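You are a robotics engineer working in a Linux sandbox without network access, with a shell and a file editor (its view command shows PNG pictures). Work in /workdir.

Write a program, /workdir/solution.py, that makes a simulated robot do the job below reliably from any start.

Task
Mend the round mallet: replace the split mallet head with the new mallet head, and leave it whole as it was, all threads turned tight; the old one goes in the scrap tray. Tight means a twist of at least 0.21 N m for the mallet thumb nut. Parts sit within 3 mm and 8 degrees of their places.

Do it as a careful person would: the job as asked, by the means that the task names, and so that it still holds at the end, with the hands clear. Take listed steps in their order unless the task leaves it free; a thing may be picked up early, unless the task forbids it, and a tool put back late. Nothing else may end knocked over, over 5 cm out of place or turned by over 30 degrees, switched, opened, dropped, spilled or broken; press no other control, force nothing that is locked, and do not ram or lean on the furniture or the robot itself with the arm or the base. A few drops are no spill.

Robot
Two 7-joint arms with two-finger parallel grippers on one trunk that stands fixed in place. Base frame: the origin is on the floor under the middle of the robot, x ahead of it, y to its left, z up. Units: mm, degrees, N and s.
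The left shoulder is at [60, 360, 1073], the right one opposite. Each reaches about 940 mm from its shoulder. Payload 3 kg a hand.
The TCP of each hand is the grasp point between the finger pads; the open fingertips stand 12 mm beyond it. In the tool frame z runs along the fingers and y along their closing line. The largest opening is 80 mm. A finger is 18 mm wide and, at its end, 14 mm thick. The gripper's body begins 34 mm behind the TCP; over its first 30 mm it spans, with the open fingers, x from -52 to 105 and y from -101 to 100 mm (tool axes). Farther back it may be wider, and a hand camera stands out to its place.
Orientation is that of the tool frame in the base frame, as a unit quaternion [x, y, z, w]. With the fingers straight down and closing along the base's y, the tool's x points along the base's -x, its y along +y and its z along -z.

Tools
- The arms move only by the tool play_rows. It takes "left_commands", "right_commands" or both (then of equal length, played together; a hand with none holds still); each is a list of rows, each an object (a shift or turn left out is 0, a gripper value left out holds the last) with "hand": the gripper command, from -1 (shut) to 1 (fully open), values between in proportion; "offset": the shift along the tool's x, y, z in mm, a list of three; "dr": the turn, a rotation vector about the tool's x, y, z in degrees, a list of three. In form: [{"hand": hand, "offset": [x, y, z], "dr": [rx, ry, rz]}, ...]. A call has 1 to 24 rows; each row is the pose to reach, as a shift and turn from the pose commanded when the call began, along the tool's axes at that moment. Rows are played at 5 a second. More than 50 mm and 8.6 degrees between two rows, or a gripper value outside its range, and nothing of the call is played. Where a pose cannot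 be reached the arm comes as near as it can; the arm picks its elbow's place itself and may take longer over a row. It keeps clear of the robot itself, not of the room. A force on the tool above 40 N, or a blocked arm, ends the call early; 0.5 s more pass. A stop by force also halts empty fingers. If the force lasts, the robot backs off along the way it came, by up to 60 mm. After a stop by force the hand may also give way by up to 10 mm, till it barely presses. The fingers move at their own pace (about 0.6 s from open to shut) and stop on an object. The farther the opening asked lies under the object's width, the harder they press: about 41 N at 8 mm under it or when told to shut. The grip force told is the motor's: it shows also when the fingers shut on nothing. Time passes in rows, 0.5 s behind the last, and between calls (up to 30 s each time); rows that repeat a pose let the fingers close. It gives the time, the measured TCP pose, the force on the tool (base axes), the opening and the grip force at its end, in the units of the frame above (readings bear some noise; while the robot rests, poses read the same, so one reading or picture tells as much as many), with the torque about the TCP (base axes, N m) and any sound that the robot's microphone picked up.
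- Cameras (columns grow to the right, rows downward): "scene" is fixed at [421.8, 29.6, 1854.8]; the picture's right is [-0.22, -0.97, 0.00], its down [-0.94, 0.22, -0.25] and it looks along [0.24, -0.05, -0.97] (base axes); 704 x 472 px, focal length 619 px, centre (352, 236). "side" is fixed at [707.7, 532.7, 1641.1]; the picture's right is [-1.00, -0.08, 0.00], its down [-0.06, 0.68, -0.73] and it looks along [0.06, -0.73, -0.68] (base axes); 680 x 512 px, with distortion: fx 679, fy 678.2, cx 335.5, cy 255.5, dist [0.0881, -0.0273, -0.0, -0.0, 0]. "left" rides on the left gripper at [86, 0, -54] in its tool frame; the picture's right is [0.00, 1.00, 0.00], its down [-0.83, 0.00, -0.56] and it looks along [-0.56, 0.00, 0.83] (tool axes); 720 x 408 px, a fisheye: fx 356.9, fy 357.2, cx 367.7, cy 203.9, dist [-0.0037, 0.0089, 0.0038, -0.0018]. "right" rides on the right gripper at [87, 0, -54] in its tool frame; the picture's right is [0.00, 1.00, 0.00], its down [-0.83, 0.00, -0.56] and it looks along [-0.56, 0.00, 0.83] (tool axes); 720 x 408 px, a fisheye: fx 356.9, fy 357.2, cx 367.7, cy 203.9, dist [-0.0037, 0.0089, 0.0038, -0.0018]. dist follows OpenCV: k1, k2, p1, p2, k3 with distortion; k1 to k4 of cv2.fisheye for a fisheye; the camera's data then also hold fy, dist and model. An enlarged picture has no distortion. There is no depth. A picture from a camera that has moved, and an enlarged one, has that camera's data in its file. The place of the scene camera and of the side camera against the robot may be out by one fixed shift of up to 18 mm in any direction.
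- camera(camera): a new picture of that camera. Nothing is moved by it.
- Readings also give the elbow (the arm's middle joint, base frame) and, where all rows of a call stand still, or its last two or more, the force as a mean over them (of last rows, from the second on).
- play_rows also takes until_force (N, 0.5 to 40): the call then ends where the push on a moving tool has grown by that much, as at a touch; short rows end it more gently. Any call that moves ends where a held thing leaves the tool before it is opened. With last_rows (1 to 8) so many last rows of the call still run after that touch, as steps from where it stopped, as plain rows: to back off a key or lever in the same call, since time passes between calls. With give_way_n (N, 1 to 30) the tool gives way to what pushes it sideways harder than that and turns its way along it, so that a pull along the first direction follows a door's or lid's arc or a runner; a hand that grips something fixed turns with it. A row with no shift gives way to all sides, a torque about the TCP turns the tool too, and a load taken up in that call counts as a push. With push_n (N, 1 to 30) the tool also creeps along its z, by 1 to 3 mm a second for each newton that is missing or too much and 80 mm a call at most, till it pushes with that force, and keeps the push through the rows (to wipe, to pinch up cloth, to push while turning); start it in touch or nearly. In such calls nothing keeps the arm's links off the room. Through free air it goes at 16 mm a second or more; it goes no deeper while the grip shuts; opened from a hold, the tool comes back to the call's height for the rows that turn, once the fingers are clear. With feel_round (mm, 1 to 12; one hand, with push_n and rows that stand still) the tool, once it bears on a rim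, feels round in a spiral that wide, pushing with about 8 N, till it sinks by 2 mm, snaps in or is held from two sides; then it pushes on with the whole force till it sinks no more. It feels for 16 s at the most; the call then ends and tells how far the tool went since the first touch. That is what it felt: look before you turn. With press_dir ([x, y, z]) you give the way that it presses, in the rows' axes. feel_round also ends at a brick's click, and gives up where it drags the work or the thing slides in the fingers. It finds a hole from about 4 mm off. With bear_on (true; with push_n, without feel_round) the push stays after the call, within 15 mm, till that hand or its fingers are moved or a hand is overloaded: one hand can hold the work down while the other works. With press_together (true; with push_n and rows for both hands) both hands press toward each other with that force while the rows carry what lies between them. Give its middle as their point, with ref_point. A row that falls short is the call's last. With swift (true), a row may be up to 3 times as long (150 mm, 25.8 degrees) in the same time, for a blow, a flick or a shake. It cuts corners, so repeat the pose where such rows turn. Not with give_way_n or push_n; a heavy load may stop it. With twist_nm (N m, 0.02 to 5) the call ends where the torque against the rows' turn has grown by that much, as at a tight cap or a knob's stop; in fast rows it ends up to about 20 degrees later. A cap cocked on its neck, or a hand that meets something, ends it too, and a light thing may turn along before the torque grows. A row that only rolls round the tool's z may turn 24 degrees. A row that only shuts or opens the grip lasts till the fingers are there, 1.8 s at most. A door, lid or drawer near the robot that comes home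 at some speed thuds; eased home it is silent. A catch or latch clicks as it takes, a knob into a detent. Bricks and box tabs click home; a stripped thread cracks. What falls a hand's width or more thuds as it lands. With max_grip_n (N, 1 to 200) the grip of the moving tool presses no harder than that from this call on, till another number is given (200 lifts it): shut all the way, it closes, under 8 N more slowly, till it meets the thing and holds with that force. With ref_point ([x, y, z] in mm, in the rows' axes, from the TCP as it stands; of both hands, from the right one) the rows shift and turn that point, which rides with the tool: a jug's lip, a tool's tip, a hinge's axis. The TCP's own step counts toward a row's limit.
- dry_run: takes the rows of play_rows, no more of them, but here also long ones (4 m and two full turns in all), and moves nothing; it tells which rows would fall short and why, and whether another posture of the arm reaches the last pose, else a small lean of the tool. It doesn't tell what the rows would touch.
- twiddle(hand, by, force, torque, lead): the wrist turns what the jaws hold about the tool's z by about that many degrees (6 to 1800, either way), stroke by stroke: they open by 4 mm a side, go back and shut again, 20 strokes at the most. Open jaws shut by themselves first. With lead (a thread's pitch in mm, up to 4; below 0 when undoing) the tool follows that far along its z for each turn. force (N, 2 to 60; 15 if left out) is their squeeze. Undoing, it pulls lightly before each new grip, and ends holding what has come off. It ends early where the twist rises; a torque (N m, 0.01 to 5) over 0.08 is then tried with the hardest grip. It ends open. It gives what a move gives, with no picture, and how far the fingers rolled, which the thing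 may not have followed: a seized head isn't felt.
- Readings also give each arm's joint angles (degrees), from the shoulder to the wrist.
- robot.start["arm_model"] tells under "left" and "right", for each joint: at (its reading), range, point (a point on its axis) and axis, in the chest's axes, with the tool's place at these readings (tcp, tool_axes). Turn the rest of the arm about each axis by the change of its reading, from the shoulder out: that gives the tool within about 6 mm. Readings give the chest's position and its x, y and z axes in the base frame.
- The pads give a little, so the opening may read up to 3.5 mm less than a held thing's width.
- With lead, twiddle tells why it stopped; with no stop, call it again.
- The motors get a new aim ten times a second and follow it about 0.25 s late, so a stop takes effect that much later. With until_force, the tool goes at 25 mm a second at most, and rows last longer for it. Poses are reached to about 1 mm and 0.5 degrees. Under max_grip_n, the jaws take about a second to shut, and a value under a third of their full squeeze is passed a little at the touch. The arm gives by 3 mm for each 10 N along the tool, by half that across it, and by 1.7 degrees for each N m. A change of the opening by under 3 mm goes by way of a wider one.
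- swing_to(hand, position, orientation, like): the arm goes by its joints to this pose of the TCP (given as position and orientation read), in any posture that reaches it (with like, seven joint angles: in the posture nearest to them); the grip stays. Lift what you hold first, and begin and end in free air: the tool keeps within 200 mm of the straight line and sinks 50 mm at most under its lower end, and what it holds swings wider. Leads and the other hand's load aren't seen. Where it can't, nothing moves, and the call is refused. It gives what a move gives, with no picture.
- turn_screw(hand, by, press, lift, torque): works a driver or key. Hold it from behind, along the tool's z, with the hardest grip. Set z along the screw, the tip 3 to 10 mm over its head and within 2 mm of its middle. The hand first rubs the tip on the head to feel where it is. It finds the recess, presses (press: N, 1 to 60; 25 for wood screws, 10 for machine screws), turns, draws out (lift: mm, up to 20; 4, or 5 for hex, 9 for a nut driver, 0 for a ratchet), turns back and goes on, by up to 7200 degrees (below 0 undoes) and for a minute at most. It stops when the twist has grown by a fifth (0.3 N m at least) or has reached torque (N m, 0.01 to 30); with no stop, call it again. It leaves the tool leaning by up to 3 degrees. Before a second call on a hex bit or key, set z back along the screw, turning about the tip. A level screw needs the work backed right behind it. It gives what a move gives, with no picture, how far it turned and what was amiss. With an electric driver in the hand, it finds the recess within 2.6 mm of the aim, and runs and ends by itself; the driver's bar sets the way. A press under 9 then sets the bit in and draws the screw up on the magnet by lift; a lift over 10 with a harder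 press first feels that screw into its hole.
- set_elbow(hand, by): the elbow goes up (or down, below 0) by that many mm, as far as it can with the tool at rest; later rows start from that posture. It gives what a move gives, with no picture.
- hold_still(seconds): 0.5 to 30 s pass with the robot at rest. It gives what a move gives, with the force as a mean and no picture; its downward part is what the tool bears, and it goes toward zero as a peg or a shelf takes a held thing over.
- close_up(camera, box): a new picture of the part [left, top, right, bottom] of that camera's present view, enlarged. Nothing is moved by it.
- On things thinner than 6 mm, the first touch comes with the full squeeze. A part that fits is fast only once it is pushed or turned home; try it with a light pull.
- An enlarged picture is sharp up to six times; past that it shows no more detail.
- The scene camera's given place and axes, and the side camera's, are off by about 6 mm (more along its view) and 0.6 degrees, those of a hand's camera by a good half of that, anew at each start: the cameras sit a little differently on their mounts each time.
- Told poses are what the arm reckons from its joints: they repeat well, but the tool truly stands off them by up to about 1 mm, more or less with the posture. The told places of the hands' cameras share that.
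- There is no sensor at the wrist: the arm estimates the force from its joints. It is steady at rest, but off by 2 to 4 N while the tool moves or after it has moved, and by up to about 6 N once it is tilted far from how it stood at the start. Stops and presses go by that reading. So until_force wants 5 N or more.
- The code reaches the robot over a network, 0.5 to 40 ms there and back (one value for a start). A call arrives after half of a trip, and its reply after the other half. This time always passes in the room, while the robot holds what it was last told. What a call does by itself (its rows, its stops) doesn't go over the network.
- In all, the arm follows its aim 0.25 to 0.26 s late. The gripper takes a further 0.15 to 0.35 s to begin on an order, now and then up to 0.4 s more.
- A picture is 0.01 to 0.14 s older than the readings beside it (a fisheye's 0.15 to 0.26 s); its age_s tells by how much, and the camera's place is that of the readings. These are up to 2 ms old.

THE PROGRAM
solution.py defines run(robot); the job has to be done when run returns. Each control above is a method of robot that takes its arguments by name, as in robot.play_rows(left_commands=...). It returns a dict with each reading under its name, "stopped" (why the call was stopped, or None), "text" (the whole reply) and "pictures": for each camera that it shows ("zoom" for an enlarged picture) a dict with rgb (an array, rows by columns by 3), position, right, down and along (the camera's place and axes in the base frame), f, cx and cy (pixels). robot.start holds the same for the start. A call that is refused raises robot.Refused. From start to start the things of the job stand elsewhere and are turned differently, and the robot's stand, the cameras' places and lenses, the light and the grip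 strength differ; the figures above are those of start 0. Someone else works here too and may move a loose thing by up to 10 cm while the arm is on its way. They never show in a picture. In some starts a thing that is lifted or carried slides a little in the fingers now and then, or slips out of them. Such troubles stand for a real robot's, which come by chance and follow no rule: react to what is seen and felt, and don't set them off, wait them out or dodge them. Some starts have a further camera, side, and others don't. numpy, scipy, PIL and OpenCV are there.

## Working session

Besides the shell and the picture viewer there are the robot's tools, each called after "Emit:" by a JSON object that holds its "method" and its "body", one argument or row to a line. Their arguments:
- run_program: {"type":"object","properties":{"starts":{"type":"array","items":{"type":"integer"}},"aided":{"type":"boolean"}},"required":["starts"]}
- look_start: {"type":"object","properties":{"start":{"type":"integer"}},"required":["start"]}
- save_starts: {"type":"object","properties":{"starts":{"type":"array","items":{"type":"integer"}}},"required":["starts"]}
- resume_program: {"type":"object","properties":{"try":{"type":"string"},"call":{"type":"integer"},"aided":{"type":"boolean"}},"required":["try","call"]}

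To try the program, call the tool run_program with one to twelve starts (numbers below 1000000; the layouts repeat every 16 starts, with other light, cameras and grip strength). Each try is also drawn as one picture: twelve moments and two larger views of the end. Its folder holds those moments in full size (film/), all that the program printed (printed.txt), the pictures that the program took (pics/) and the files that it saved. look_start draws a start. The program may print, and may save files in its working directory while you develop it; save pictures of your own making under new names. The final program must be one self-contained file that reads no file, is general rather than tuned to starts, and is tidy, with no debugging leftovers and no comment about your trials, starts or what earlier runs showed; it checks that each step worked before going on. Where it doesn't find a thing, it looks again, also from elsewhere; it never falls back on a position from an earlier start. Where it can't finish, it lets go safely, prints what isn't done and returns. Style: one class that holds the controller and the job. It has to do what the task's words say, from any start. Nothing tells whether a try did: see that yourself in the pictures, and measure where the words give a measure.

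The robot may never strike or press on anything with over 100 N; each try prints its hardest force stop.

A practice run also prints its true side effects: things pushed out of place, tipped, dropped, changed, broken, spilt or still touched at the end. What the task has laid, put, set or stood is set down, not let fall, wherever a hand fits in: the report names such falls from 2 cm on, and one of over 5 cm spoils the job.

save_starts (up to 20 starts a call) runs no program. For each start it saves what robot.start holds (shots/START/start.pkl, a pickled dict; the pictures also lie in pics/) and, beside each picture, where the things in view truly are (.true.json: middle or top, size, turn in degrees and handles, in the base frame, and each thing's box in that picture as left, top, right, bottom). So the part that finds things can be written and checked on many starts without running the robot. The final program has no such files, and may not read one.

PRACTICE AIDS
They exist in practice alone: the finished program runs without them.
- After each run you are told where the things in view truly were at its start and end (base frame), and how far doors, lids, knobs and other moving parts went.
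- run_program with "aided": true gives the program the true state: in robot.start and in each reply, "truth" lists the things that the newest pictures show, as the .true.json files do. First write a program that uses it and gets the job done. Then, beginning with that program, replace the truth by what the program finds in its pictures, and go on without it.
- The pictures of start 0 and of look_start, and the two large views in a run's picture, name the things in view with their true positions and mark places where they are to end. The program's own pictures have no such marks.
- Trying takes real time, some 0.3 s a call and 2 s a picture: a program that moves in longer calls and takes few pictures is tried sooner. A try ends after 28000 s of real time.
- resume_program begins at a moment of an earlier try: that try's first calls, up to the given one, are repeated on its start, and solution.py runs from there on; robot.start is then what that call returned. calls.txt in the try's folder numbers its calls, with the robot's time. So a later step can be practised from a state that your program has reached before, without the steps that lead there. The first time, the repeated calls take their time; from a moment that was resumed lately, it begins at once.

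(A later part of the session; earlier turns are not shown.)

View /workdir/runs/009_start14/film.png

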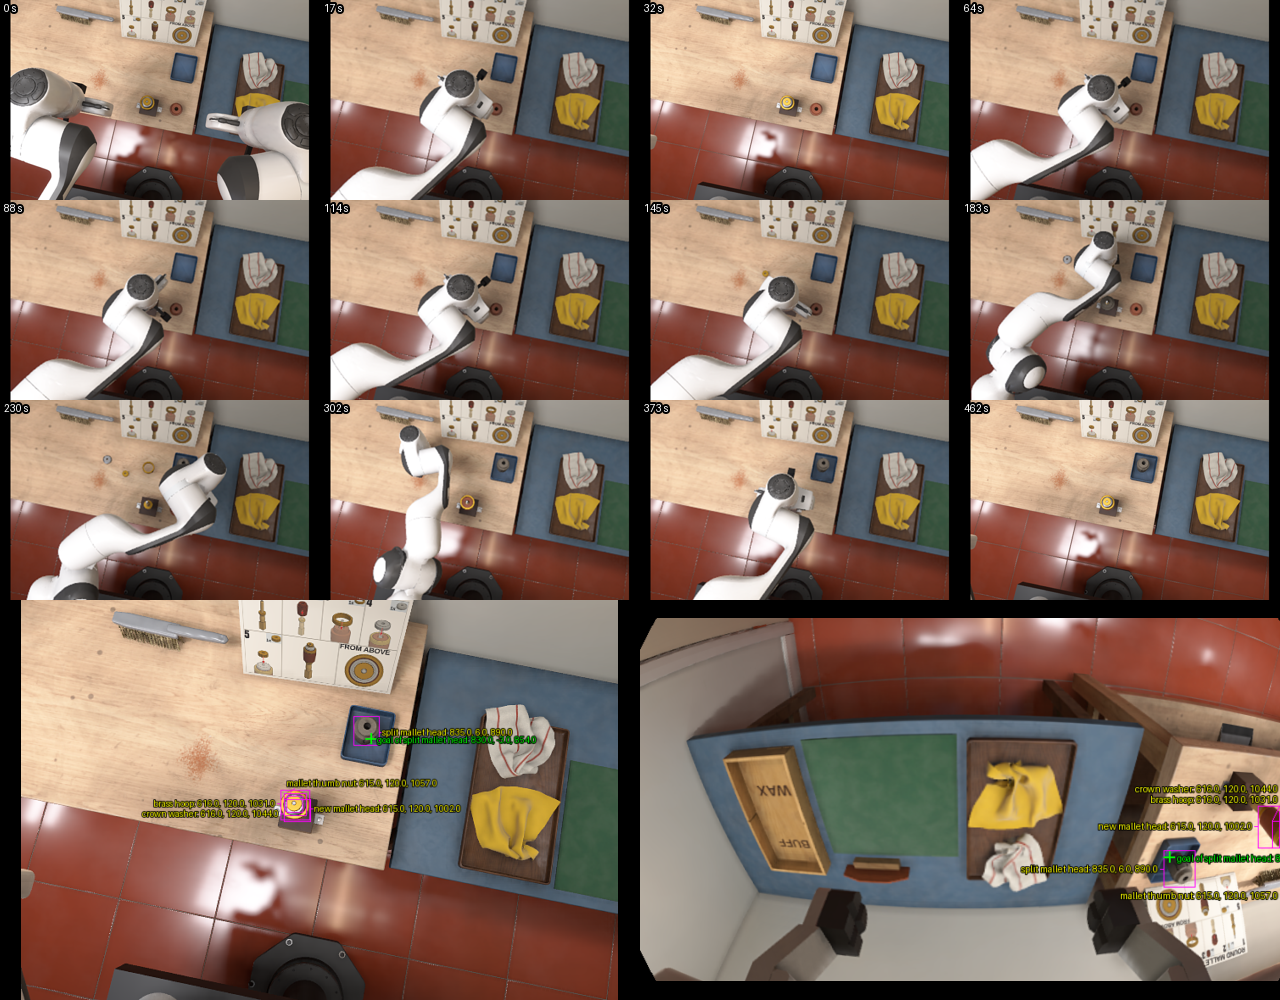

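```bash
cd /workdir && cat build.sh && wc -l src/*.py && cat src/a_vision.py
```

```text
#!/bin/bash
cd /workdir
if [ "$1" = final ]; then cat src/a_vision.py src/b_job.py > solution.py; else cat src/a_vision.py src/b_job.py src/z_trace.py > solution.py; fi
python -c "import ast;ast.parse(open('/workdir/solution.py').read())"
  363 src/a_vision.py
  691 src/b_job.py
   67 src/z_trace.py
 1121 total
"""Mend the round mallet: swap the split head for the new one and tighten the thumb nut.

Every part is a turned piece. It is spotted by its colour, and then placed exactly by laying
the outline of its section on the edges in a picture. Units: mm, degrees, N and N m.
"""
from itertools import pairwise

import cv2
import numpy as np
from scipy.spatial.distance import cdist
from scipy.spatial.transform import Rotation

UP = np.array([0.0, 0.0, 1.0])

# Half sections of the parts, as (radius, height over the part's foot).
HEAD = [(8.4, 2.8), (25.2, 2.8), (28.6, 58.3), (22.1, 58.3), (22.1, 70.3), (20.6, 72), (8.4, 72)]
SECTION = {
    "handle": [(0, -6), (18, -6), (18, 0), (8.1, 0), (8.1, 62.5), (5, 65.5), (4.05, 65.5),
               (4.05, 97.4), (3.05, 99), (0, 99)],
    "split head": HEAD,
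    "new head": HEAD,
    "hoop": [(22.4, 0.8), (28.5, 0.8), (28.5, 11.8), (27.1, 13.5), (22.4, 13.5)],
    "washer": [(4.4, 0.9), (21, 0.9), (21, 8.8), (17, 12), (4.4, 12)],
    "nut": [(4.3, 4), (14.9, 4), (14.9, 12.7), (14.1, 14), (4.3, 14)],
}
RADIUS = {part: max(r for r, _ in section) for part, section in SECTION.items()}
HEIGHT = {part: max(z for _, z in section) for part, section in SECTION.items()}

# Heights on the mallet count from the top of the handle's collar.
SEAT = {"handle": 0, "split head": 0, "new head": 0, "hoop": 58, "washer": 72, "nut": 84}
BENCH_BELOW_COLLAR = 116
BLOCK_RADIUS, BLOCK_HEIGHT = 52, 50
TRAY_SIZE, TRAY_WALL, TRAY_FLOOR = (110, 130, 30), 3, 4

# The nut's thread: its pitch, and how far over its seat the nut comes free.
PITCH, THREAD = 1.25, 8.1
RUN_DOWN_TWIST, TIGHT_TWIST = 0.25, 0.32

# Where a part is gripped: the lowest height that the fingertips may reach, and its width there.
GRIP = {"split head": (58.3, 44.2), "new head": (58.3, 44.2), "hoop": (0, 57), "washer": (0, 42), "nut": (0, 30)}

# The arms. SENSE tells which way the last joint runs when the tool rolls about its z.
SENSE = {"left": -1, "right": 1}
ROLL_RANGE = (-188, 100)
UPPER_ARM, FOREARM, WRIST_OFFSET, TOOL_LENGTH = 327, 393, 88, 207
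FULL_STRETCH = 705
FINGERTIP = 12.4
HAND_BOX = ((-52, -101, -100), (105, 101, -34))
FOREARM_BALLS = [(384, 0, 65), (320, 0, 60), (260, 5, 58), (200, 40, 48), (150, 72, 36), (100, 85, 36),
                 (50, 88, 42), (0, 85, 50), (0, 25, 56), (0, -12, 56)]

# Colours against that of the bench: hue as (log R/G, log G/B), its spread, log G, its spread.
BRASS = ((0.11, 0.82), 0.17, -0.3, 1.1)
COLOUR = {
    "bench": ((0.02, 0.01), 0.11, -0.15, 0.8),
    "tray": ((-0.42, -0.45), 0.13, -0.6, 1.1),
    "split head": ((-0.08, -0.09), 0.12, -0.9, 0.55),
    "new head": ((0.40, 0.16), 0.14, -0.9, 0.9),
    "washer": ((-0.14, -0.16), 0.06, -0.3, 0.9),
    "hoop": BRASS,
    "nut": BRASS,
}

# How clear the edges under a part's outline are at least when the part is there.
CLEAR = {"split head": 0.35, "new head": 0.39, "hoop": 0.45, "washer": 0.45, "nut": 0.47}

# What a thing looks like: level rings (height, inner radius, outer radius, weight) that have its
# colour where the weight is positive and lack it where the weight is negative.
HEAD_RINGS = [(72, 10, 20, 0.5), (8, 0, 22, 0.5), (36, 44, 56, -0.9)]
RINGS = {
    "mallet": [(98, 5, 14, 0.5), (71, 23, 28, 0.5), (84, 17, 21, -0.3), (71, 34, 42, -0.8)],
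    "split head": HEAD_RINGS,
    "new head": HEAD_RINGS,
    "hoop": [(13, 23, 28, 1.0), (7, 0, 14, -0.6), (7, 36, 44, -0.8)],
    "washer": [(12, 6, 17, 1.0), (6, 28, 36, -0.9)],
    "nut": [(14, 5, 14, 1.0), (8, 22, 30, -1.0)],
}

# The map of the work place: cells of CELL mm over the reach of the arms.
CELL = 2.5
MAP = np.stack(np.meshgrid(np.arange(300, 1050, CELL), np.arange(-560, 560, CELL), indexing="ij"), -1)


def unit(v):
    return v / (np.linalg.norm(v, axis=-1, keepdims=True) + 1e-12)


def apart(a, b):
    """Level distance between points."""
    return np.linalg.norm(np.asarray(a)[..., :2] - np.asarray(b)[..., :2], axis=-1)


def turn_between(a, b):
    """The least rotation that takes direction a to direction b."""
    normal = np.cross(a, b)
    return Rotation.from_rotvec(unit(normal) * np.arctan2(np.linalg.norm(normal), a @ b)).as_matrix()


def ring(centre, radius, count=16):
    angle = np.linspace(0, 2 * np.pi, count, endpoint=False)
    return centre + radius * np.stack([np.cos(angle), np.sin(angle), 0 * angle], -1)


def project(pic, points):
    """Pixels (column, row) at which a picture shows points of the base frame."""
    c = (points - pic["position"]) @ np.array([pic["right"], pic["down"], pic["along"]]).T
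    if pic.get("model") == "fisheye":
        r = np.hypot(c[..., 0], c[..., 1]) + 1e-9
        angle = np.arctan2(r, c[..., 2])
        s = angle * np.polyval([*pic["dist"][::-1], 1], angle ** 2) / r
    else:
        s = 1 / np.maximum(c[..., 2], 1.0)
        if pic.get("model"):
            k1, k2, _, _, k3 = pic["dist"]
            s = s * np.polyval([k3, k2, k1, 1], np.minimum((c[..., :2] ** 2).sum(-1) * s * s, 1.0))
    return np.stack([pic["cx"] + pic["f"] * c[..., 0] * s,
                     pic["cy"] + pic.get("fy", pic["f"]) * c[..., 1] * s], -1)


def sample(image, pixels):
    """Values of an image at an array of pixels, 0 outside it."""
    grid = pixels.reshape(len(pixels), -1, 2).astype(np.float32)
    return cv2.remap(image, grid, None, cv2.INTER_LINEAR).reshape(*pixels.shape[:-1], *image.shape[2:])


def tints(rgb):
    log = np.log(cv2.GaussianBlur(rgb.astype(np.float32), (0, 0), 0.8) + 4)
    return np.stack([log[..., 0] - log[..., 1], log[..., 1] - log[..., 2], log[..., 1]], -1)


def bench_tint(rgb):
    """The bench's colour under this camera and light: the warmest of the large, light areas."""
    t = tints(rgb).reshape(-1, 3)[::7]
    warmth = t[:, 0] + t[:, 1]
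    wood = (abs(t[:, 0] - t[:, 1]) < 0.15) & (warmth < 0.8) & (t[:, 2] > np.percentile(t[:, 2], 35))
    if wood.any():
        t, warmth = t[wood], warmth[wood]
    level = np.percentile(warmth, 88, method="nearest")
    for _ in range(4):
        alike = abs(warmth - level) < 0.08
        level = np.median(warmth[alike])
    return np.median(t[alike], axis=0)


def likeness(pic, thing):
    """How well each pixel has the colour of a thing, paler or stronger, from 0 to 1."""
    hue, hue_spread, light, light_spread = COLOUR[thing]
    seen = pic["tints"]
    strength = np.clip(seen[..., :2] @ hue / np.dot(hue, hue), 0.65, 1.3)
    distance = (((seen[..., :2] - strength[..., None] * hue) / hue_spread) ** 2).sum(-1)
    distance += ((seen[..., 2] - light) / light_spread) ** 2
    return (1 / (1 + distance ** 2)).astype(np.float32)


def from_above(pic, image, z):
    """An image of a picture laid out on the map, for things at height z."""
    return sample(image, project(pic, np.dstack([MAP, np.full(MAP.shape[:2], z)])))


def kernel_cells(reach):
    steps = np.arange(-int(reach / CELL) - 1, int(reach / CELL) + 2) * CELL
    return np.stack(np.meshgrid(steps, steps, indexing="ij"), -1)


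def mean_over(image, mask):
    return cv2.filter2D(image, -1, (mask / mask.sum()).astype(np.float32), borderType=cv2.BORDER_CONSTANT)


def ring_scores(pic, image, rings, z):
    """For each cell of the map, how well a thing with its foot there at height z fits the colours."""
    score = 0
    for height, inner, outer, weight in rings:
        r = np.linalg.norm(kernel_cells(outer), axis=-1)
        score = score + weight * mean_over(from_above(pic, image, z + height), (r >= inner) & (r <= outer))
    return score


def peaks(score, z, count, least):
    """The best separate cells of a map of scores, as (score, point)."""
    found, score = [], score.copy()
    while len(found) < count and score.max() > least:
        cell = np.unravel_index(score.argmax(), score.shape)
        found.append((score[cell], np.append(MAP[cell], z)))
        score[apart(MAP, MAP[cell]) < 35] = 0
    return found


def tray_in(pic, bench, allowed):
    """The best fit of a blue rectangle among the allowed cells, as (score, middle, yaw)."""
    blue = from_above(pic, likeness(pic, "tray"), bench + TRAY_SIZE[2] / 2)
    cells, best = kernel_cells(110), (0.0, None, 0.0)
    for yaw in range(0, 180, 6):
        along = cells @ Rotation.from_euler("z", yaw, degrees=True).as_matrix()[:2, :2]
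        outside = (np.abs(along) - np.array(TRAY_SIZE[:2]) / 2).max(-1)
        score = allowed * (mean_over(blue, (outside < 0) & (outside > -20))
                           - mean_over(blue, (outside > 2) & (outside < 16)))
        for value, middle in peaks(score, bench, 1, best[0]):
            best = (value, middle, yaw)
    return best


def solid(parts):
    """Sections of parts as they sit on the mallet, or of one part on its own foot."""
    return [np.array(SECTION[part], float) + [0, SEAT[part] - SEAT[parts[0]]] for part in parts]


def outline(shape, eye, arc=4.0, per_arc=5):
    """Short arcs of the rims and flanks of a turned shape that can be seen from a point.

    All in the shape's own frame; gives points and tangents as (arcs, per_arc, 3).
    """
    points, tangents = [], []
    distance, bearing = np.hypot(eye[0], eye[1]), np.arctan2(eye[1], eye[0])
    inside_arc = (np.arange(per_arc) + 0.5) / per_arc
    body = np.zeros((600, 160), np.uint8)
    for section in shape:
        cv2.fillPoly(body, [np.round((section + [0, 20]) * 4).astype(np.int32)], 1)
        for (r, z), (r2, z2) in zip(section, np.roll(section, -1, 0)):
            if r > 0:
                count = max(14, int(2 * np.pi * r / arc))
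                a = bearing + 2 * np.pi * (np.arange(count)[:, None] + inside_arc) / count
                points.append(np.stack([r * np.cos(a), r * np.sin(a), z + 0 * a], -1))
                tangents.append(np.stack([-np.sin(a), np.cos(a), 0 * a], -1))
            if z2 - z < 3:
                continue
            graze = (r + (r2 - r) / (z2 - z) * (eye[2] - z)) / max(distance, 1e-6)
            if abs(graze) < 1:
                count = max(1, int((z2 - z) / arc))
                share = (np.arange(count)[:, None] + inside_arc)[..., None] / count
                for a in bearing + np.arccos(graze) * np.array([1, -1]):
                    low, high = np.array([[r, r, z], [r2, r2, z2]]) * [np.cos(a), np.sin(a), 1]
                    points.append(low + share * (high - low))
                    tangents.append(np.broadcast_to(unit(high - low), points[-1].shape))
    points, tangents = np.concatenate(points), np.concatenate(tangents)
    ends = points[:, [0, -1], None]
    rays = ends + unit(eye - ends) * np.r_[np.arange(0.3, 6, 0.4), np.arange(6, 110, 2.0)][:, None]
    columns = np.minimum(np.hypot(rays[..., 0], rays[..., 1]) * 4 + 0.5, 159).astype(int)
    rows = np.clip((rays[..., 2] + 20) * 4 + 0.5, 0, 599).astype(int)
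    seen = ~cv2.erode(body, np.ones((3, 3), np.uint8))[rows, columns].any(axis=(1, 2))
    return points[seen], tangents[seen]


def in_view(pic, points):
    """Which points lie in the picture, behind neither the fingers nor what they hold."""
    pixels = project(pic, points)
    free = pic.get("free", np.ones(pic["rgb"].shape[:2], np.float32))
    seen = sample(free, pixels) > 0.99
    if "tool" in pic:
        tcp, axes, opening = pic["tool"]
        local, eye = (points - tcp) @ axes, (pic["position"] - tcp) @ axes
        rays = local[..., None, :] + (eye - local)[..., None, :] * np.linspace(0, 0.9, 50)[:, None]
        beside = np.abs(rays[..., 1]) - opening / 2
        seen &= ~((np.abs(rays[..., 0]) < 11) & (rays[..., 2] < 13) & (beside > -1.5) & (beside < 28)).any(-1)
    return seen


def fit(pic, shape, foot, axis=UP, shift=3.0, tilt=0.0):
    """Lay the outline of a shape on the edges in a picture.

    shift (one value or x, y, z) and tilt tell how far off the given pose may be. Trial poses are
    drawn round the best one so far, ever closer and against ever sharper edges. Gives the foot,
    the axis, and how clear the edges under the outline are, from 0 to 1.
    """
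    random = np.random.default_rng(0)
    doubt = np.r_[np.broadcast_to(shift, 3), tilt, tilt] + 1e-6
    moved, top, clearness = np.zeros(5), max(s[:, 1].max() for s in shape), 0.0
    offsets = np.arange(-41, 42)
    for blur in np.geomspace(max(doubt.max() / 4, 0.3), 0.06, 9):
        axes, pivot = turn_between(UP, axis), foot + top * axis
        points, tangents = outline(shape, (pic["position"] - foot) @ axes)
        points, tangents = foot + points @ axes.T, tangents @ axes.T
        seen = in_view(pic, points[:, [0, -1]]).all(1)
        if seen.sum() < 15:
            return foot, axis, 0.0
        points, tangents, middles = points[seen], tangents[seen], points[seen][:, 2]
        pixels = project(pic, points)
        normals = unit(project(pic, points + 0.1 * tangents) - pixels)[..., ::-1] * [1, -1]
        per_mm = np.linalg.norm(project(pic, pivot + pic["right"]) - project(pic, pivot))
        step = max(0.7, blur * per_mm / 2)
        tone = cv2.GaussianBlur(pic["tone"], (0, 0), max(0.7, step * 0.6))
        across = sample(tone, pixels[:, :, None] + normals[:, :, None] * step * offsets[:, None]).mean(1)
        edge = np.linalg.norm(across[:, 2:] - across[:, :-2], axis=-1)
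        edge = edge / (edge + 0.12)
        motions = [*np.eye(3), *(np.radians(np.cross(e, middles - pivot)) for e in axes.T[:2])]
        gain = np.array([((project(pic, middles + 0.1 * m) - pixels[:, 2]) * normals[:, 2]).sum(-1)
                         for m in motions]) * 10 / step
        stiffness = gain @ gain.T / len(edge) * (step / per_mm / blur / 4) ** 2 + np.diag(doubt ** -2)
        trials = random.normal(size=(3000, 5)) @ np.linalg.inv(np.linalg.cholesky(stiffness))
        trials *= random.uniform(0.1, 1, (3000, 1))
        spots = np.stack(np.broadcast_arrays(trials @ gain + 40, np.arange(len(edge))), -1)
        scores = sample(edge, spots).mean(1)
        best = np.argsort(0.004 * (((moved + trials) / doubt) ** 2).sum(1) - scores)[:12]
        near = best[np.abs((trials[best] - trials[best[0]]) @ gain).mean(1) < 2]
        change, clearness = trials[near].mean(0), scores[best[0]]
        axis = Rotation.from_rotvec(axes[:, :2] @ change[3:], degrees=True).apply(axis)
        foot, moved = pivot + change[:3] - top * axis, moved + change
    return foot, axis, float(clearness)


def face_colour(pic, part, foot, axis=UP):
    """How well the visible top face of a part in this pose has the part's colour."""
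    (outer, top), (inner, _) = SECTION[part][-2:]
    face = np.concatenate([ring(top * UP, inner + share * (outer - inner)) for share in (0.35, 0.7)])
    face = foot + face @ turn_between(UP, axis).T
    face = face[in_view(pic, face)]
    return float(sample(likeness(pic, part), project(pic, face)).mean()) if len(face) else 0.0


def rotation(vector):
    return Rotation.from_rotvec(vector, degrees=True).as_matrix()


def turn_of(matrix):
    return Rotation.from_matrix(matrix).as_rotvec(degrees=True)


def bearing_of(v):
    return np.degrees(np.arctan2(v[1], v[0]))


def tool_axes(yaw, upright=-UP):
    """Axes of a tool that faces this way, leant so that its own direction `upright` points up."""
    axes = rotation(yaw * UP) @ np.diag([-1.0, 1.0, -1.0])
    return turn_between(axes @ upright, UP) @ axes


def wrist_of(shoulder, tcp, axes):
    """The wrist's middle, the forearm's direction and the wrist's axis, with the elbow up."""
    flange, forearm = tcp - TOOL_LENGTH * axes[:, 2], unit(shoulder - tcp)
    for _ in range(3):
        hinge = unit(np.cross(axes[:, 2], forearm))
        wrist = flange + WRIST_OFFSET * np.cross(hinge, axes[:, 2])
        back, span = unit(shoulder - wrist), np.linalg.norm(shoulder - wrist)
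        bend = np.arccos(min(1, (FOREARM ** 2 + span ** 2 - UPPER_ARM ** 2) / (2 * FOREARM * span))) + 0.2
        forearm = np.cos(bend) * back + np.sin(bend) * unit(UP - back[2] * back)
    return wrist, forearm, hinge


def box_distance(points, low, high):
    beyond = np.maximum(low - points, points - high)
    return (np.linalg.norm(np.maximum(beyond, 0), axis=1) + np.minimum(beyond.max(1), 0)).min()


def clearance(shoulder, tcp, axes, opening, points):
    """The least distance from fingers, hand, wrist and forearm to any of the points."""
    wrist, forearm, hinge = wrist_of(shoulder, tcp, axes)
    inward = hinge * np.sign(shoulder[1])
    balls = [(wrist + back * forearm + side * inward, radius) for back, side, radius in FOREARM_BALLS]
    balls += [(tcp - back * axes[:, 2], 55) for back in (128, 170, 205, 245)]
    centres, radii = map(np.array, zip(*balls))
    local, span = (points - tcp) @ axes, opening / 2 + 24
    return min((cdist(points, centres) - radii).min(), box_distance(local, *HAND_BOX),
               box_distance(local, (-10, -span, -34), (10, span, FINGERTIP)))


def column(foot, radius, height):
    """Points on an upright cylinder."""
    return np.concatenate([np.vstack([foot + z * UP, ring(foot + z * UP, radius, 12)])
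                           for z in np.arange(height, 0, -18)])


def disc(radius):
    return (np.linalg.norm(kernel_cells(radius), axis=-1) <= radius).astype(np.uint8)
```

```bash
cd /workdir && sed -n 1,420p src/b_job.py
```

```text
class MalletRepair:
    """Drives the robot through the job. A step that did not work raises RuntimeError."""

    def __init__(self, robot):
        self.robot = robot
        self.state = robot.start
        chest, chest_axes = np.array(self.state["chest position"]), np.array(self.state["chest axes"])
        self.shoulder = {hand: chest + np.array(self.state["arm_model"][hand]["point"][1]) @ chest_axes
                         for hand in SENSE}
        self.first_pose = {hand: self.pose(hand) for hand in SENSE}
        self.lens = dict(self.state["pictures"])
        self.tint = {camera: bench_tint(pic["rgb"]) for camera, pic in self.lens.items()}
        self.offset = {camera: np.zeros(3) for camera in self.lens}
        self.calibrated = set()
        self.hand = None        # the hand at work; the other one is parked
        self.load = None        # what it holds: (part, foot, axis), in tool axes
        self.collar = None      # the middle of the top of the handle's collar
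        self.bench = None       # the height of the bench
        self.mounted = ["handle", "split head", "hoop", "washer", "nut"]
        self.raised = 0.0       # how far the topmost of these stands over its seat
        self.loose = {}         # the feet of the parts on the bench and in the tray
        self.tray = None        # (middle, yaw)
        self.on_bench = np.ones(MAP.shape[:2], bool)
        self.room = np.zeros(MAP.shape[:2])
        self.clutter = np.zeros((0, 3))

    # Moving

    def pose(self, hand=None):
        hand = hand or self.hand
        return (np.array(self.state[hand + "_position"], float),
                Rotation.from_quat(self.state[hand + "_orientation"]).as_matrix())

    def reading(self, name):
        return self.state[f"{self.hand}_{name}"]

    def play(self, rows, opening=None, **options):
        """Play rows with the hand at work; gives why they were stopped, or None."""
        if opening is not None:
            rows = [dict(row, hand=opening / 40 - 1) for row in rows]
        self.state = self.robot.play_rows(**{self.hand + "_commands": rows}, **options)
        return self.state["stopped"]

    def grip(self, opening):
        self.play([{}], opening)

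    def follow(self, poses, step=40.0, **options):
        """Pass through poses, by at most `step` a row; gives why it was stopped, or None."""
        poses = list(poses)
        for _ in range(8):
            start, start_axes = tcp, axes = self.pose()
            rows = []
            while poses and len(rows) < 21:
                shift, turn = poses[0][0] - tcp, turn_of(axes.T @ poses[0][1])
                left = np.ceil(max(np.linalg.norm(shift) / step, np.linalg.norm(turn) / 8, 1))
                tcp, axes = tcp + shift / left, axes @ rotation(turn / left)
                rows.append({"offset": ((tcp - start) @ start_axes).tolist(),
                             "dr": turn_of(start_axes.T @ axes).tolist()})
                if left == 1:
                    poses.pop(0)
            stopped = self.play(rows if poses else rows + rows[-1:], **options)
            if stopped or not poses:
                return stopped
        return "the arm makes no headway"

    def go(self, tcp, axes=None, via=(), within=0.35, **options):
        """Move through free air, and correct the pose till it is reached."""
        axes = self.pose()[1] if axes is None else axes
        for poses in ([*via, (tcp, axes)], [(tcp, axes)], [(tcp, axes)]):
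            stopped = self.follow(poses, **options)
            if stopped:
                raise RuntimeError(stopped)
            miss = np.linalg.norm(self.pose()[0] - tcp)
            if miss < within:
                return
        if miss > within + 3:
            raise RuntimeError("the arm does not reach its pose")

    def feel_down(self, tcp, axes, force=6.0, gently=8.0):
        """Sink towards a pose, the last mm gently; gives whether something was met."""
        stopped = None
        if self.pose()[0][2] > tcp[2] + gently + 1:
            stopped = self.follow([(tcp + gently * UP, axes)], step=5, until_force=force + 3)
        if gently and not stopped:
            stopped = self.follow([(tcp, axes)], step=1.5, until_force=force)
        if self.load and not self.holds():
            raise RuntimeError(f"the {self.load[0]} has left the fingers")
        return bool(stopped)

    def roll(self, angle, opening=None, press=0.0, step=24.0, **options):
        """Set the grip, then roll the tool about its z; gives why it was stopped, or None."""
        count, shift = int(np.ceil(abs(angle) / step)), [0, 0, press]
        rows = [{}] + [{"offset": shift}] * bool(press)
        rows += [{"offset": shift, "dr": [0, 0, angle * k / count]} for k in range(1, count + 1)]
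        return self.play(rows, opening, **options)

    def roll_to(self, joint):
        """The roll that brings the last joint to this angle."""
        return SENSE[self.hand] * (joint - self.reading("joint angles")[6])

    def safe_height(self):
        """The TCP's height at which the hand and its load clear the mallet."""
        if self.collar is None:
            return self.pose()[0][2]
        hang = np.linalg.norm(self.load[1]) if self.load else 0
        return self.collar[2] + HEIGHT["handle"] + 22 + max(hang, 24)

    def highest(self, tcp, axes):
        """The point over this one that is as near to the safe height as the arm reaches."""
        shoulder = self.shoulder[self.hand]
        wrist = wrist_of(shoulder, tcp, axes)[0]
        spare = shoulder[2] + np.sqrt(max(FULL_STRETCH ** 2 - apart(wrist, shoulder) ** 2, 0)) - wrist[2]
        return tcp + max(0, min(spare, self.safe_height() - tcp[2])) * UP

    def rise(self):
        tcp, axes = self.pose()
        top = self.highest(tcp, axes)
        if top[2] > tcp[2] + 2:
            self.go(top, within=5, step=20)

    def travel(self, tcp, axes, **options):
        """Rise, and cross over to a pose above tcp, turning the way that the last joint allows."""
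        self.rise()
        start, start_axes = self.pose()
        shoulder = self.shoulder[self.hand]
        swing = bearing_of(tcp - shoulder) - bearing_of(start - shoulder)
        turn = bearing_of(axes[:, 1]) - bearing_of(start_axes[:, 1])
        joint = self.reading("joint angles")[6]
        turn = min(turn + 360 * np.arange(-2, 3),
                   key=lambda t: abs(joint + SENSE[self.hand] * (swing - t) - np.mean(ROLL_RANGE)))
        lean = turn_of((rotation(turn * UP) @ start_axes).T @ axes)
        count = int(max(apart(start, tcp) / 36, abs(turn) / 7.5)) + 1
        poses = []
        for share in np.arange(1, count + 1) / count:
            turned = rotation(share * turn * UP) @ start_axes @ rotation(share * lean)
            poses.append((self.highest(start + share * (tcp - start), turned), turned))
        self.go(*poses[-1], via=poses[:-1], **options)

    def park(self):
        """Take the hand at work aside, out of the other arm's way and the scene camera's view."""
        if self.hand:
            shoulder = self.shoulder[self.hand]
            place = shoulder + [350, np.sign(shoulder[1]) * 160, 180]
            self.travel(place, tool_axes(0), within=10)
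            self.hand = None

    def switch_to(self, hand):
        if hand != self.hand:
            self.park()
            self.hand = hand

    def use(self, hand=None):
        """Work with this hand, or with the one nearer to the mallet."""
        self.switch_to(hand or min(SENSE, key=lambda side: apart(self.shoulder[side], self.collar)))
        if self.hand not in self.calibrated:
            self.calibrate()

    def over_mallet(self):
        self.use()
        self.travel(self.collar, tool_axes(bearing_of(self.collar - self.shoulder[self.hand])), within=2)

    def holds(self, part=None):
        """Whether the fingers stand as wide as the load, or this part, is."""
        return abs(self.reading("gripper_width") + 1 - GRIP[part or self.load[0]][1]) < 3

    # Seeing

    def picture(self, camera, around=None):
        """A new picture; an enlarged one if points are given that it has to show."""
        tcp, axes = self.pose(camera) if camera in SENSE else (np.zeros(3), np.eye(3))
        shift = axes @ self.offset[camera]
        if around is None:
            pic = dict(self.robot.camera(camera=camera)["pictures"][camera])
            self.tint[camera] = bench_tint(pic["rgb"])
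        else:
            first, first_axes = self.first_pose.get(camera, (tcp, axes))
            pixels = project(self.lens[camera], first + (around - shift - tcp) @ axes @ first_axes.T)
            size = np.array(self.lens[camera]["rgb"].shape[1::-1])
            side = np.clip(np.ptp(pixels, axis=0).max() + 10, 90, size.min())
            corner = np.clip((pixels.min(0) + pixels.max(0) - side) / 2, 0, size - side)
            box = [int(v) for v in (*corner, *(corner + side))]
            pic = dict(self.robot.close_up(camera=camera, box=box)["pictures"]["zoom"])
        pic.update(camera=camera, position=np.array(pic["position"]) + shift,
                   tints=tints(pic["rgb"]) - self.tint[camera], tone=np.log(pic["rgb"].astype(np.float32) + 20))
        if camera in SENSE:
            pic["tool"] = (tcp, axes, self.state[camera + "_gripper_width"])
        return pic

    def views(self):
        """Pictures of the work place: the scene camera's, then a hand's from one place after another."""
        self.park()
        yield self.picture("scene")
        for hand in SENSE:
            for ahead, inward in ((480, 260), (600, 200), (520, 60)):
                self.switch_to(hand)
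                shoulder = self.shoulder[hand]
                self.travel(shoulder + [ahead, -np.sign(shoulder[1]) * inward, 170], tool_axes(0), within=5)
                yield self.picture(hand)

    def spot_mallet(self, pic, heights, allowed=1):
        """The collar of the whole mallet as a picture and an enlargement show it, or None."""
        brass = likeness(pic, "nut")
        found = [peak for z in heights
                 for peak in peaks(allowed * ring_scores(pic, brass, RINGS["mallet"], z), z, 2, 0.4)]
        for _, collar in sorted(found, key=lambda peak: -peak[0])[:4]:
            zoom = self.picture(pic["camera"], column(collar, 50, 115))
            ray = unit(collar + HEIGHT["handle"] * UP - pic["position"])
            fits = [fit(zoom, solid(self.mounted), collar + depth * ray, shift=(5, 5, 10))
                    for depth in (-40, -20, 0, 20, 40)]
            collar, _, clearness = max(fits, key=lambda f: f[2])
            if clearness > 0.5 and face_colour(zoom, "nut", collar + SEAT["nut"] * UP) > 0.3:
                return collar
        return None

    def spot(self, pic, thing, within=np.inf):
        """Look for the tray or a loose part in a picture; notes its place and gives whether it is there."""
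        known = self.loose.get(thing) if thing != "tray" else self.tray and self.tray[0]
        allowed = self.on_bench & (known is None or apart(MAP, known) < within)
        if thing == "tray":
            score, middle, yaw = tray_in(pic, self.bench, allowed)
            if score > 0.5:
                self.tray = (middle, yaw)
            return score > 0.5
        scores = allowed * ring_scores(pic, likeness(pic, thing), RINGS[thing], self.bench)
        for _, foot in peaks(scores, self.bench, 4, 0.35):
            if known is not None and apart(foot, known) < 10:
                return True
            if any(apart(foot, other) < RADIUS[part] for part, other in self.loose.items() if part != thing):
                continue
            if self.see_loose(pic["camera"], thing, foot):
                return True
        return False

    def see_loose(self, camera, part, foot):
        """Place a part that stands about here exactly, from an enlarged picture."""
        pic = self.picture(camera, column(foot, RADIUS[part] + 16, HEIGHT[part] + 4))
        foot, _, clearness = fit(pic, solid([part]), foot, shift=(5, 5, 2.5))
        there = clearness > CLEAR[part] and face_colour(pic, part, foot) > 0.25 and abs(foot[2] - self.bench) < 12
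        if there:
            self.loose[part] = foot
        return there

    def survey(self, *things):
        missing = list(things)
        for pic in self.views():
            missing = [thing for thing in missing if not self.spot(pic, thing)]
            if not missing:
                return
        raise RuntimeError(f"the {missing[0]} is nowhere to be seen")

    def look_round(self):
        """Look down from the hand; gives whether anything lies elsewhere than was thought."""
        before = [self.tray[0], *self.loose.values()]
        pic = self.picture(self.hand)
        for thing in ("tray", *self.loose):
            if thing != "split head":
                self.spot(pic, thing, within=130)
        return (apart(before, [self.tray[0], *self.loose.values()]) > 12).any()

    def hidden_by(self, pic, points, radius):
        """The cells of the map that balls round some points hide from a camera."""
        hidden, rays = np.zeros(MAP.shape[:2], np.uint8), points - pic["position"]
        for ray, stretch in zip(rays, (self.bench - pic["position"][2]) / rays[:, 2]):
            row, col = ((pic["position"] + stretch * ray)[:2] - MAP[0, 0]) / CELL
            if 0 < stretch < 10:
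                cv2.circle(hidden, (int(col), int(row)), int(radius * stretch / CELL), 1, -1)
        return hidden > 0

    def map_bench(self, pic):
        """Note where the bench is, and where it is bare; gives the cells that something covers."""
        arms = [np.linspace(a, b, 8) for hand in SENSE for a, b in pairwise(
            [self.shoulder[hand], self.state[hand + "_elbow"],
             wrist_of(self.shoulder[hand], *self.pose(hand))[0], self.pose(hand)[0] + 50 * UP])]
        seen = from_above(pic, np.ones(pic["rgb"].shape[:2], np.float32), self.bench) > 0.9
        seen &= ~self.hidden_by(pic, np.vstack(arms), 115)
        wood = seen & (cv2.blur(from_above(pic, likeness(pic, "bench"), self.bench), (3, 3)) > 0.4)
        _, labels, stats, _ = cv2.connectedComponentsWithStats(
            cv2.morphologyEx(wood.astype(np.uint8), cv2.MORPH_OPEN, disc(8)))
        if len(stats) < 2:
            raise RuntimeError("the bench is nowhere to be seen")
        bare = labels == 1 + stats[1:, cv2.CC_STAT_AREA].argmax()
        low, high = np.percentile(MAP[bare], [0.5, 99.5], axis=0)
        self.on_bench = ((MAP >= low) & (MAP <= high)).all(-1)
        self.room = CELL * cv2.distanceTransform(np.pad(bare, 1).astype(np.uint8), cv2.DIST_L2, 5)[1:-1, 1:-1]
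        return self.on_bench & seen & ~bare

    def map_clutter(self, pic, covered):
        """Take whatever large thing covers the bench, and has no part in the job, as tall."""
        covered = covered & ~self.hidden_by(pic, self.obstacles(), 22)
        tall = cv2.morphologyEx(covered.astype(np.uint8), cv2.MORPH_OPEN, disc(24))
        rim = MAP[tall > cv2.erode(tall, disc(CELL))][::4]
        self.clutter = np.array([(x, y, self.bench + z) for x, y in rim for z in range(20, 240, 40)]).reshape(-1, 3)

    def see_mallet(self, pic, parts=None, shift=2.0):
        """Where the collar is, going by the handle and the parts on it."""
        collar, _, clearness = fit(pic, solid(parts or self.mounted), self.collar, shift=shift)
        if clearness < 0.36:
            raise RuntimeError("the mallet does not look as it should")
        return collar

    def mallet_picture(self):
        points = column(self.collar + 5 * UP, 36, HEIGHT["handle"])
        if self.load:
            tcp, axes = self.pose()
            part, foot, _ = self.load
            points = np.vstack([points, column(tcp + axes @ foot, RADIUS[part] + 3, HEIGHT[part] + 3)])
        return self.picture(self.hand, points)

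    def see_top(self, part, lifts=None):
        """Whether a part is the topmost on the mallet, about so far over its seat; notes how far."""
        pic = self.mallet_picture()
        below = [other for other in self.mounted if other != part]
        seat = self.collar + SEAT[part] * UP
        fits = [fit(pic, solid([part]), seat + lift * UP, shift=(1, 1, 2)) for lift in lifts or [self.raised]]
        foot, _, clearness = max(fits, key=lambda f: f[2] * (apart(f[0], seat) < 3))
        if clearness < CLEAR[part] or apart(foot, seat) > 3 or face_colour(pic, part, foot) < 0.25:
            return False
        self.collar = self.see_mallet(pic, below + [part] if abs(foot[2] - seat[2]) < 1.5 else below)
        self.mounted, self.raised = below + [part], foot[2] - self.collar[2] - SEAT[part]
        return True

    def see_load(self, pic):
        """Measure how the part sits in the fingers, and mark what it hides in the picture."""
        part, foot, axis = self.load
        tcp, axes = self.pose()
        foot, axis, clearness = fit(pic, solid([part]), tcp + axes @ foot, axes @ axis, shift=3.5, tilt=5)
        if not self.holds() or clearness < CLEAR[part]:
            raise RuntimeError(f"the {part} is not in the fingers as it should be")
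        self.load = (part, (foot - tcp) @ axes, axis @ axes)
        rims = np.concatenate([ring(z * UP, r + 1.5) for r, z in SECTION[part]]) @ turn_between(UP, axis).T
        hull = cv2.convexHull(project(pic, foot + rims).astype(np.int32))
        pic["free"] = cv2.fillConvexPoly(np.ones(pic["rgb"].shape[:2], np.float32), hull, 0)

    def calibrate(self):
        """Find how far the hand's camera sits off its told place.

        Two looks at the mallet from opposite sides give the level part, a touch on the stud the rest.
        """
        hand = self.hand
        axes = tool_axes(bearing_of(self.collar - self.shoulder[hand]))
        if not self.calibrated:
            self.travel(self.collar + (HEIGHT["handle"] + 110) * UP, axes, within=5, opening=80)
            heights = self.collar[2] + np.array([-25, 0, 25])
            collar = self.spot_mallet(self.picture(hand), heights, apart(MAP, self.collar) < 80)
            if collar is None:
                raise RuntimeError("the hand's camera does not find the mallet")
            self.collar = collar
        self.travel(self.collar, axes, within=1, opening=80)
        one = self.see_mallet(self.mallet_picture(), shift=5)
        self.roll(-180 * SENSE[hand])
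        self.go(self.highest(self.collar, axes), rotation(180 * UP) @ axes, within=1)
        other, axes = self.see_mallet(self.mallet_picture(), shift=5), self.pose()[1]
        collar = (one + other) / 2
        touch = collar + (HEIGHT["handle"] + FINGERTIP) * UP + 6 * axes[:, 1]
        self.go(touch + 9 * UP, opening=0)
        if not self.feel_down(touch - 9 * UP, axes, gently=18):
            raise RuntimeError("the stud is not felt where it is seen")
        collar[2] = self.pose()[0][2] - FINGERTIP - HEIGHT["handle"]
        self.offset[hand] = (collar - other) @ axes
        self.collar, self.bench = collar, collar[2] - BENCH_BELOW_COLLAR
        self.calibrated.add(hand)
        self.rise()

    # Planning

    def obstacles(self, without=None):
        """Points on all that stands on the bench, apart from one part."""
        base = np.append(self.collar[:2], self.bench)
        columns = [(base, BLOCK_RADIUS, BLOCK_HEIGHT), (base, RADIUS["handle"], BENCH_BELOW_COLLAR),
                   (base, 8, BENCH_BELOW_COLLAR + HEIGHT["handle"])]
        columns += [(base, RADIUS[part], BENCH_BELOW_COLLAR + SEAT[part] + HEIGHT[part]) for part in self.mounted[1:]]
        columns += [(foot, RADIUS[part], HEIGHT[part]) for part, foot in self.loose.items() if part != without]
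        middle, yaw = self.tray
        steps = np.linspace(-0.5, 0.5, 7)
        tray = np.array([(x, y, 1) for x in steps for y in steps]) * TRAY_SIZE @ rotation(yaw * UP).T
        return np.vstack([*(column(*c) for c in columns), middle + tray, self.clutter])

    def in_tray(self, foot):
        middle, yaw = self.tray
        inside = np.array(TRAY_SIZE[:2]) / 2 - TRAY_WALL - 15
        return (np.abs((foot - middle) @ rotation(yaw * UP))[:2] < inside).all()

    def places(self, part, goal):
        """Where a part's foot may go, as (cost, foot)."""
        if goal == "mallet":
            return [(0, self.collar + SEAT[part] * UP)]
        if goal == "tray":
            floor = self.tray[0] + TRAY_FLOOR * UP
            return [(0, floor)] + [(8, foot) for foot in ring(floor, 12, 8)]
        cells, room = MAP[::10, ::10].reshape(-1, 2), self.room[::10, ::10].ravel()
        space = np.minimum(room, cdist(cells, self.obstacles(part)[:, :2]).min(1)) - RADIUS[part]
        cost = 0.04 * apart(cells, self.collar) + 0.8 * np.maximum(65 - space, 0)
        return [(cost[k], np.append(cells[k], self.bench)) for k in np.argsort(cost) if space[k] > 25]

    def stance(self, hand, part, upright, places, limit=np.inf):
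        """The best of some places to hold a part at, and the tool's axes there: (cost, foot, axes)."""
        shoulder, best = self.shoulder[hand], (limit, None, None)
        points = self.obstacles(part)
        for place_cost, foot in places:
            at_mallet = apart(foot, self.collar) < 10
            tcp = self.grasp_point(part, foot, upright)
            hover = np.append(tcp[:2], self.collar[2] + 145 + GRIP[part][0]) if at_mallet else tcp + 50 * UP
            if place_cost >= best[0] or np.linalg.norm(tcp - shoulder) > FULL_STRETCH + WRIST_OFFSET + TOOL_LENGTH:
                continue
            near = points[apart(points, tcp) < 350]
            for joint in sorted(range(ROLL_RANGE[0] + 10, ROLL_RANGE[1], 15), key=abs):
                cost = place_cost + 0.06 * abs(joint)
                if cost >= best[0]:
                    break
                axes = tool_axes(bearing_of(foot - shoulder) - SENSE[hand] * joint, upright)
                stretch = np.linalg.norm(wrist_of(shoulder, hover, axes)[0] - shoulder)
                cost += 0.4 * max(stretch - 665, 0) if stretch < FULL_STRETCH else np.inf
                if cost < best[0] and not at_mallet:
                    gap = clearance(shoulder, tcp, axes, GRIP[part][1] + 18, near)
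                    cost += max(30 - gap, 0) + 4 * max(12 - gap, 0) if gap > -15 else np.inf
                if cost < best[0]:
                    best = (cost, foot, axes)
        return best
```

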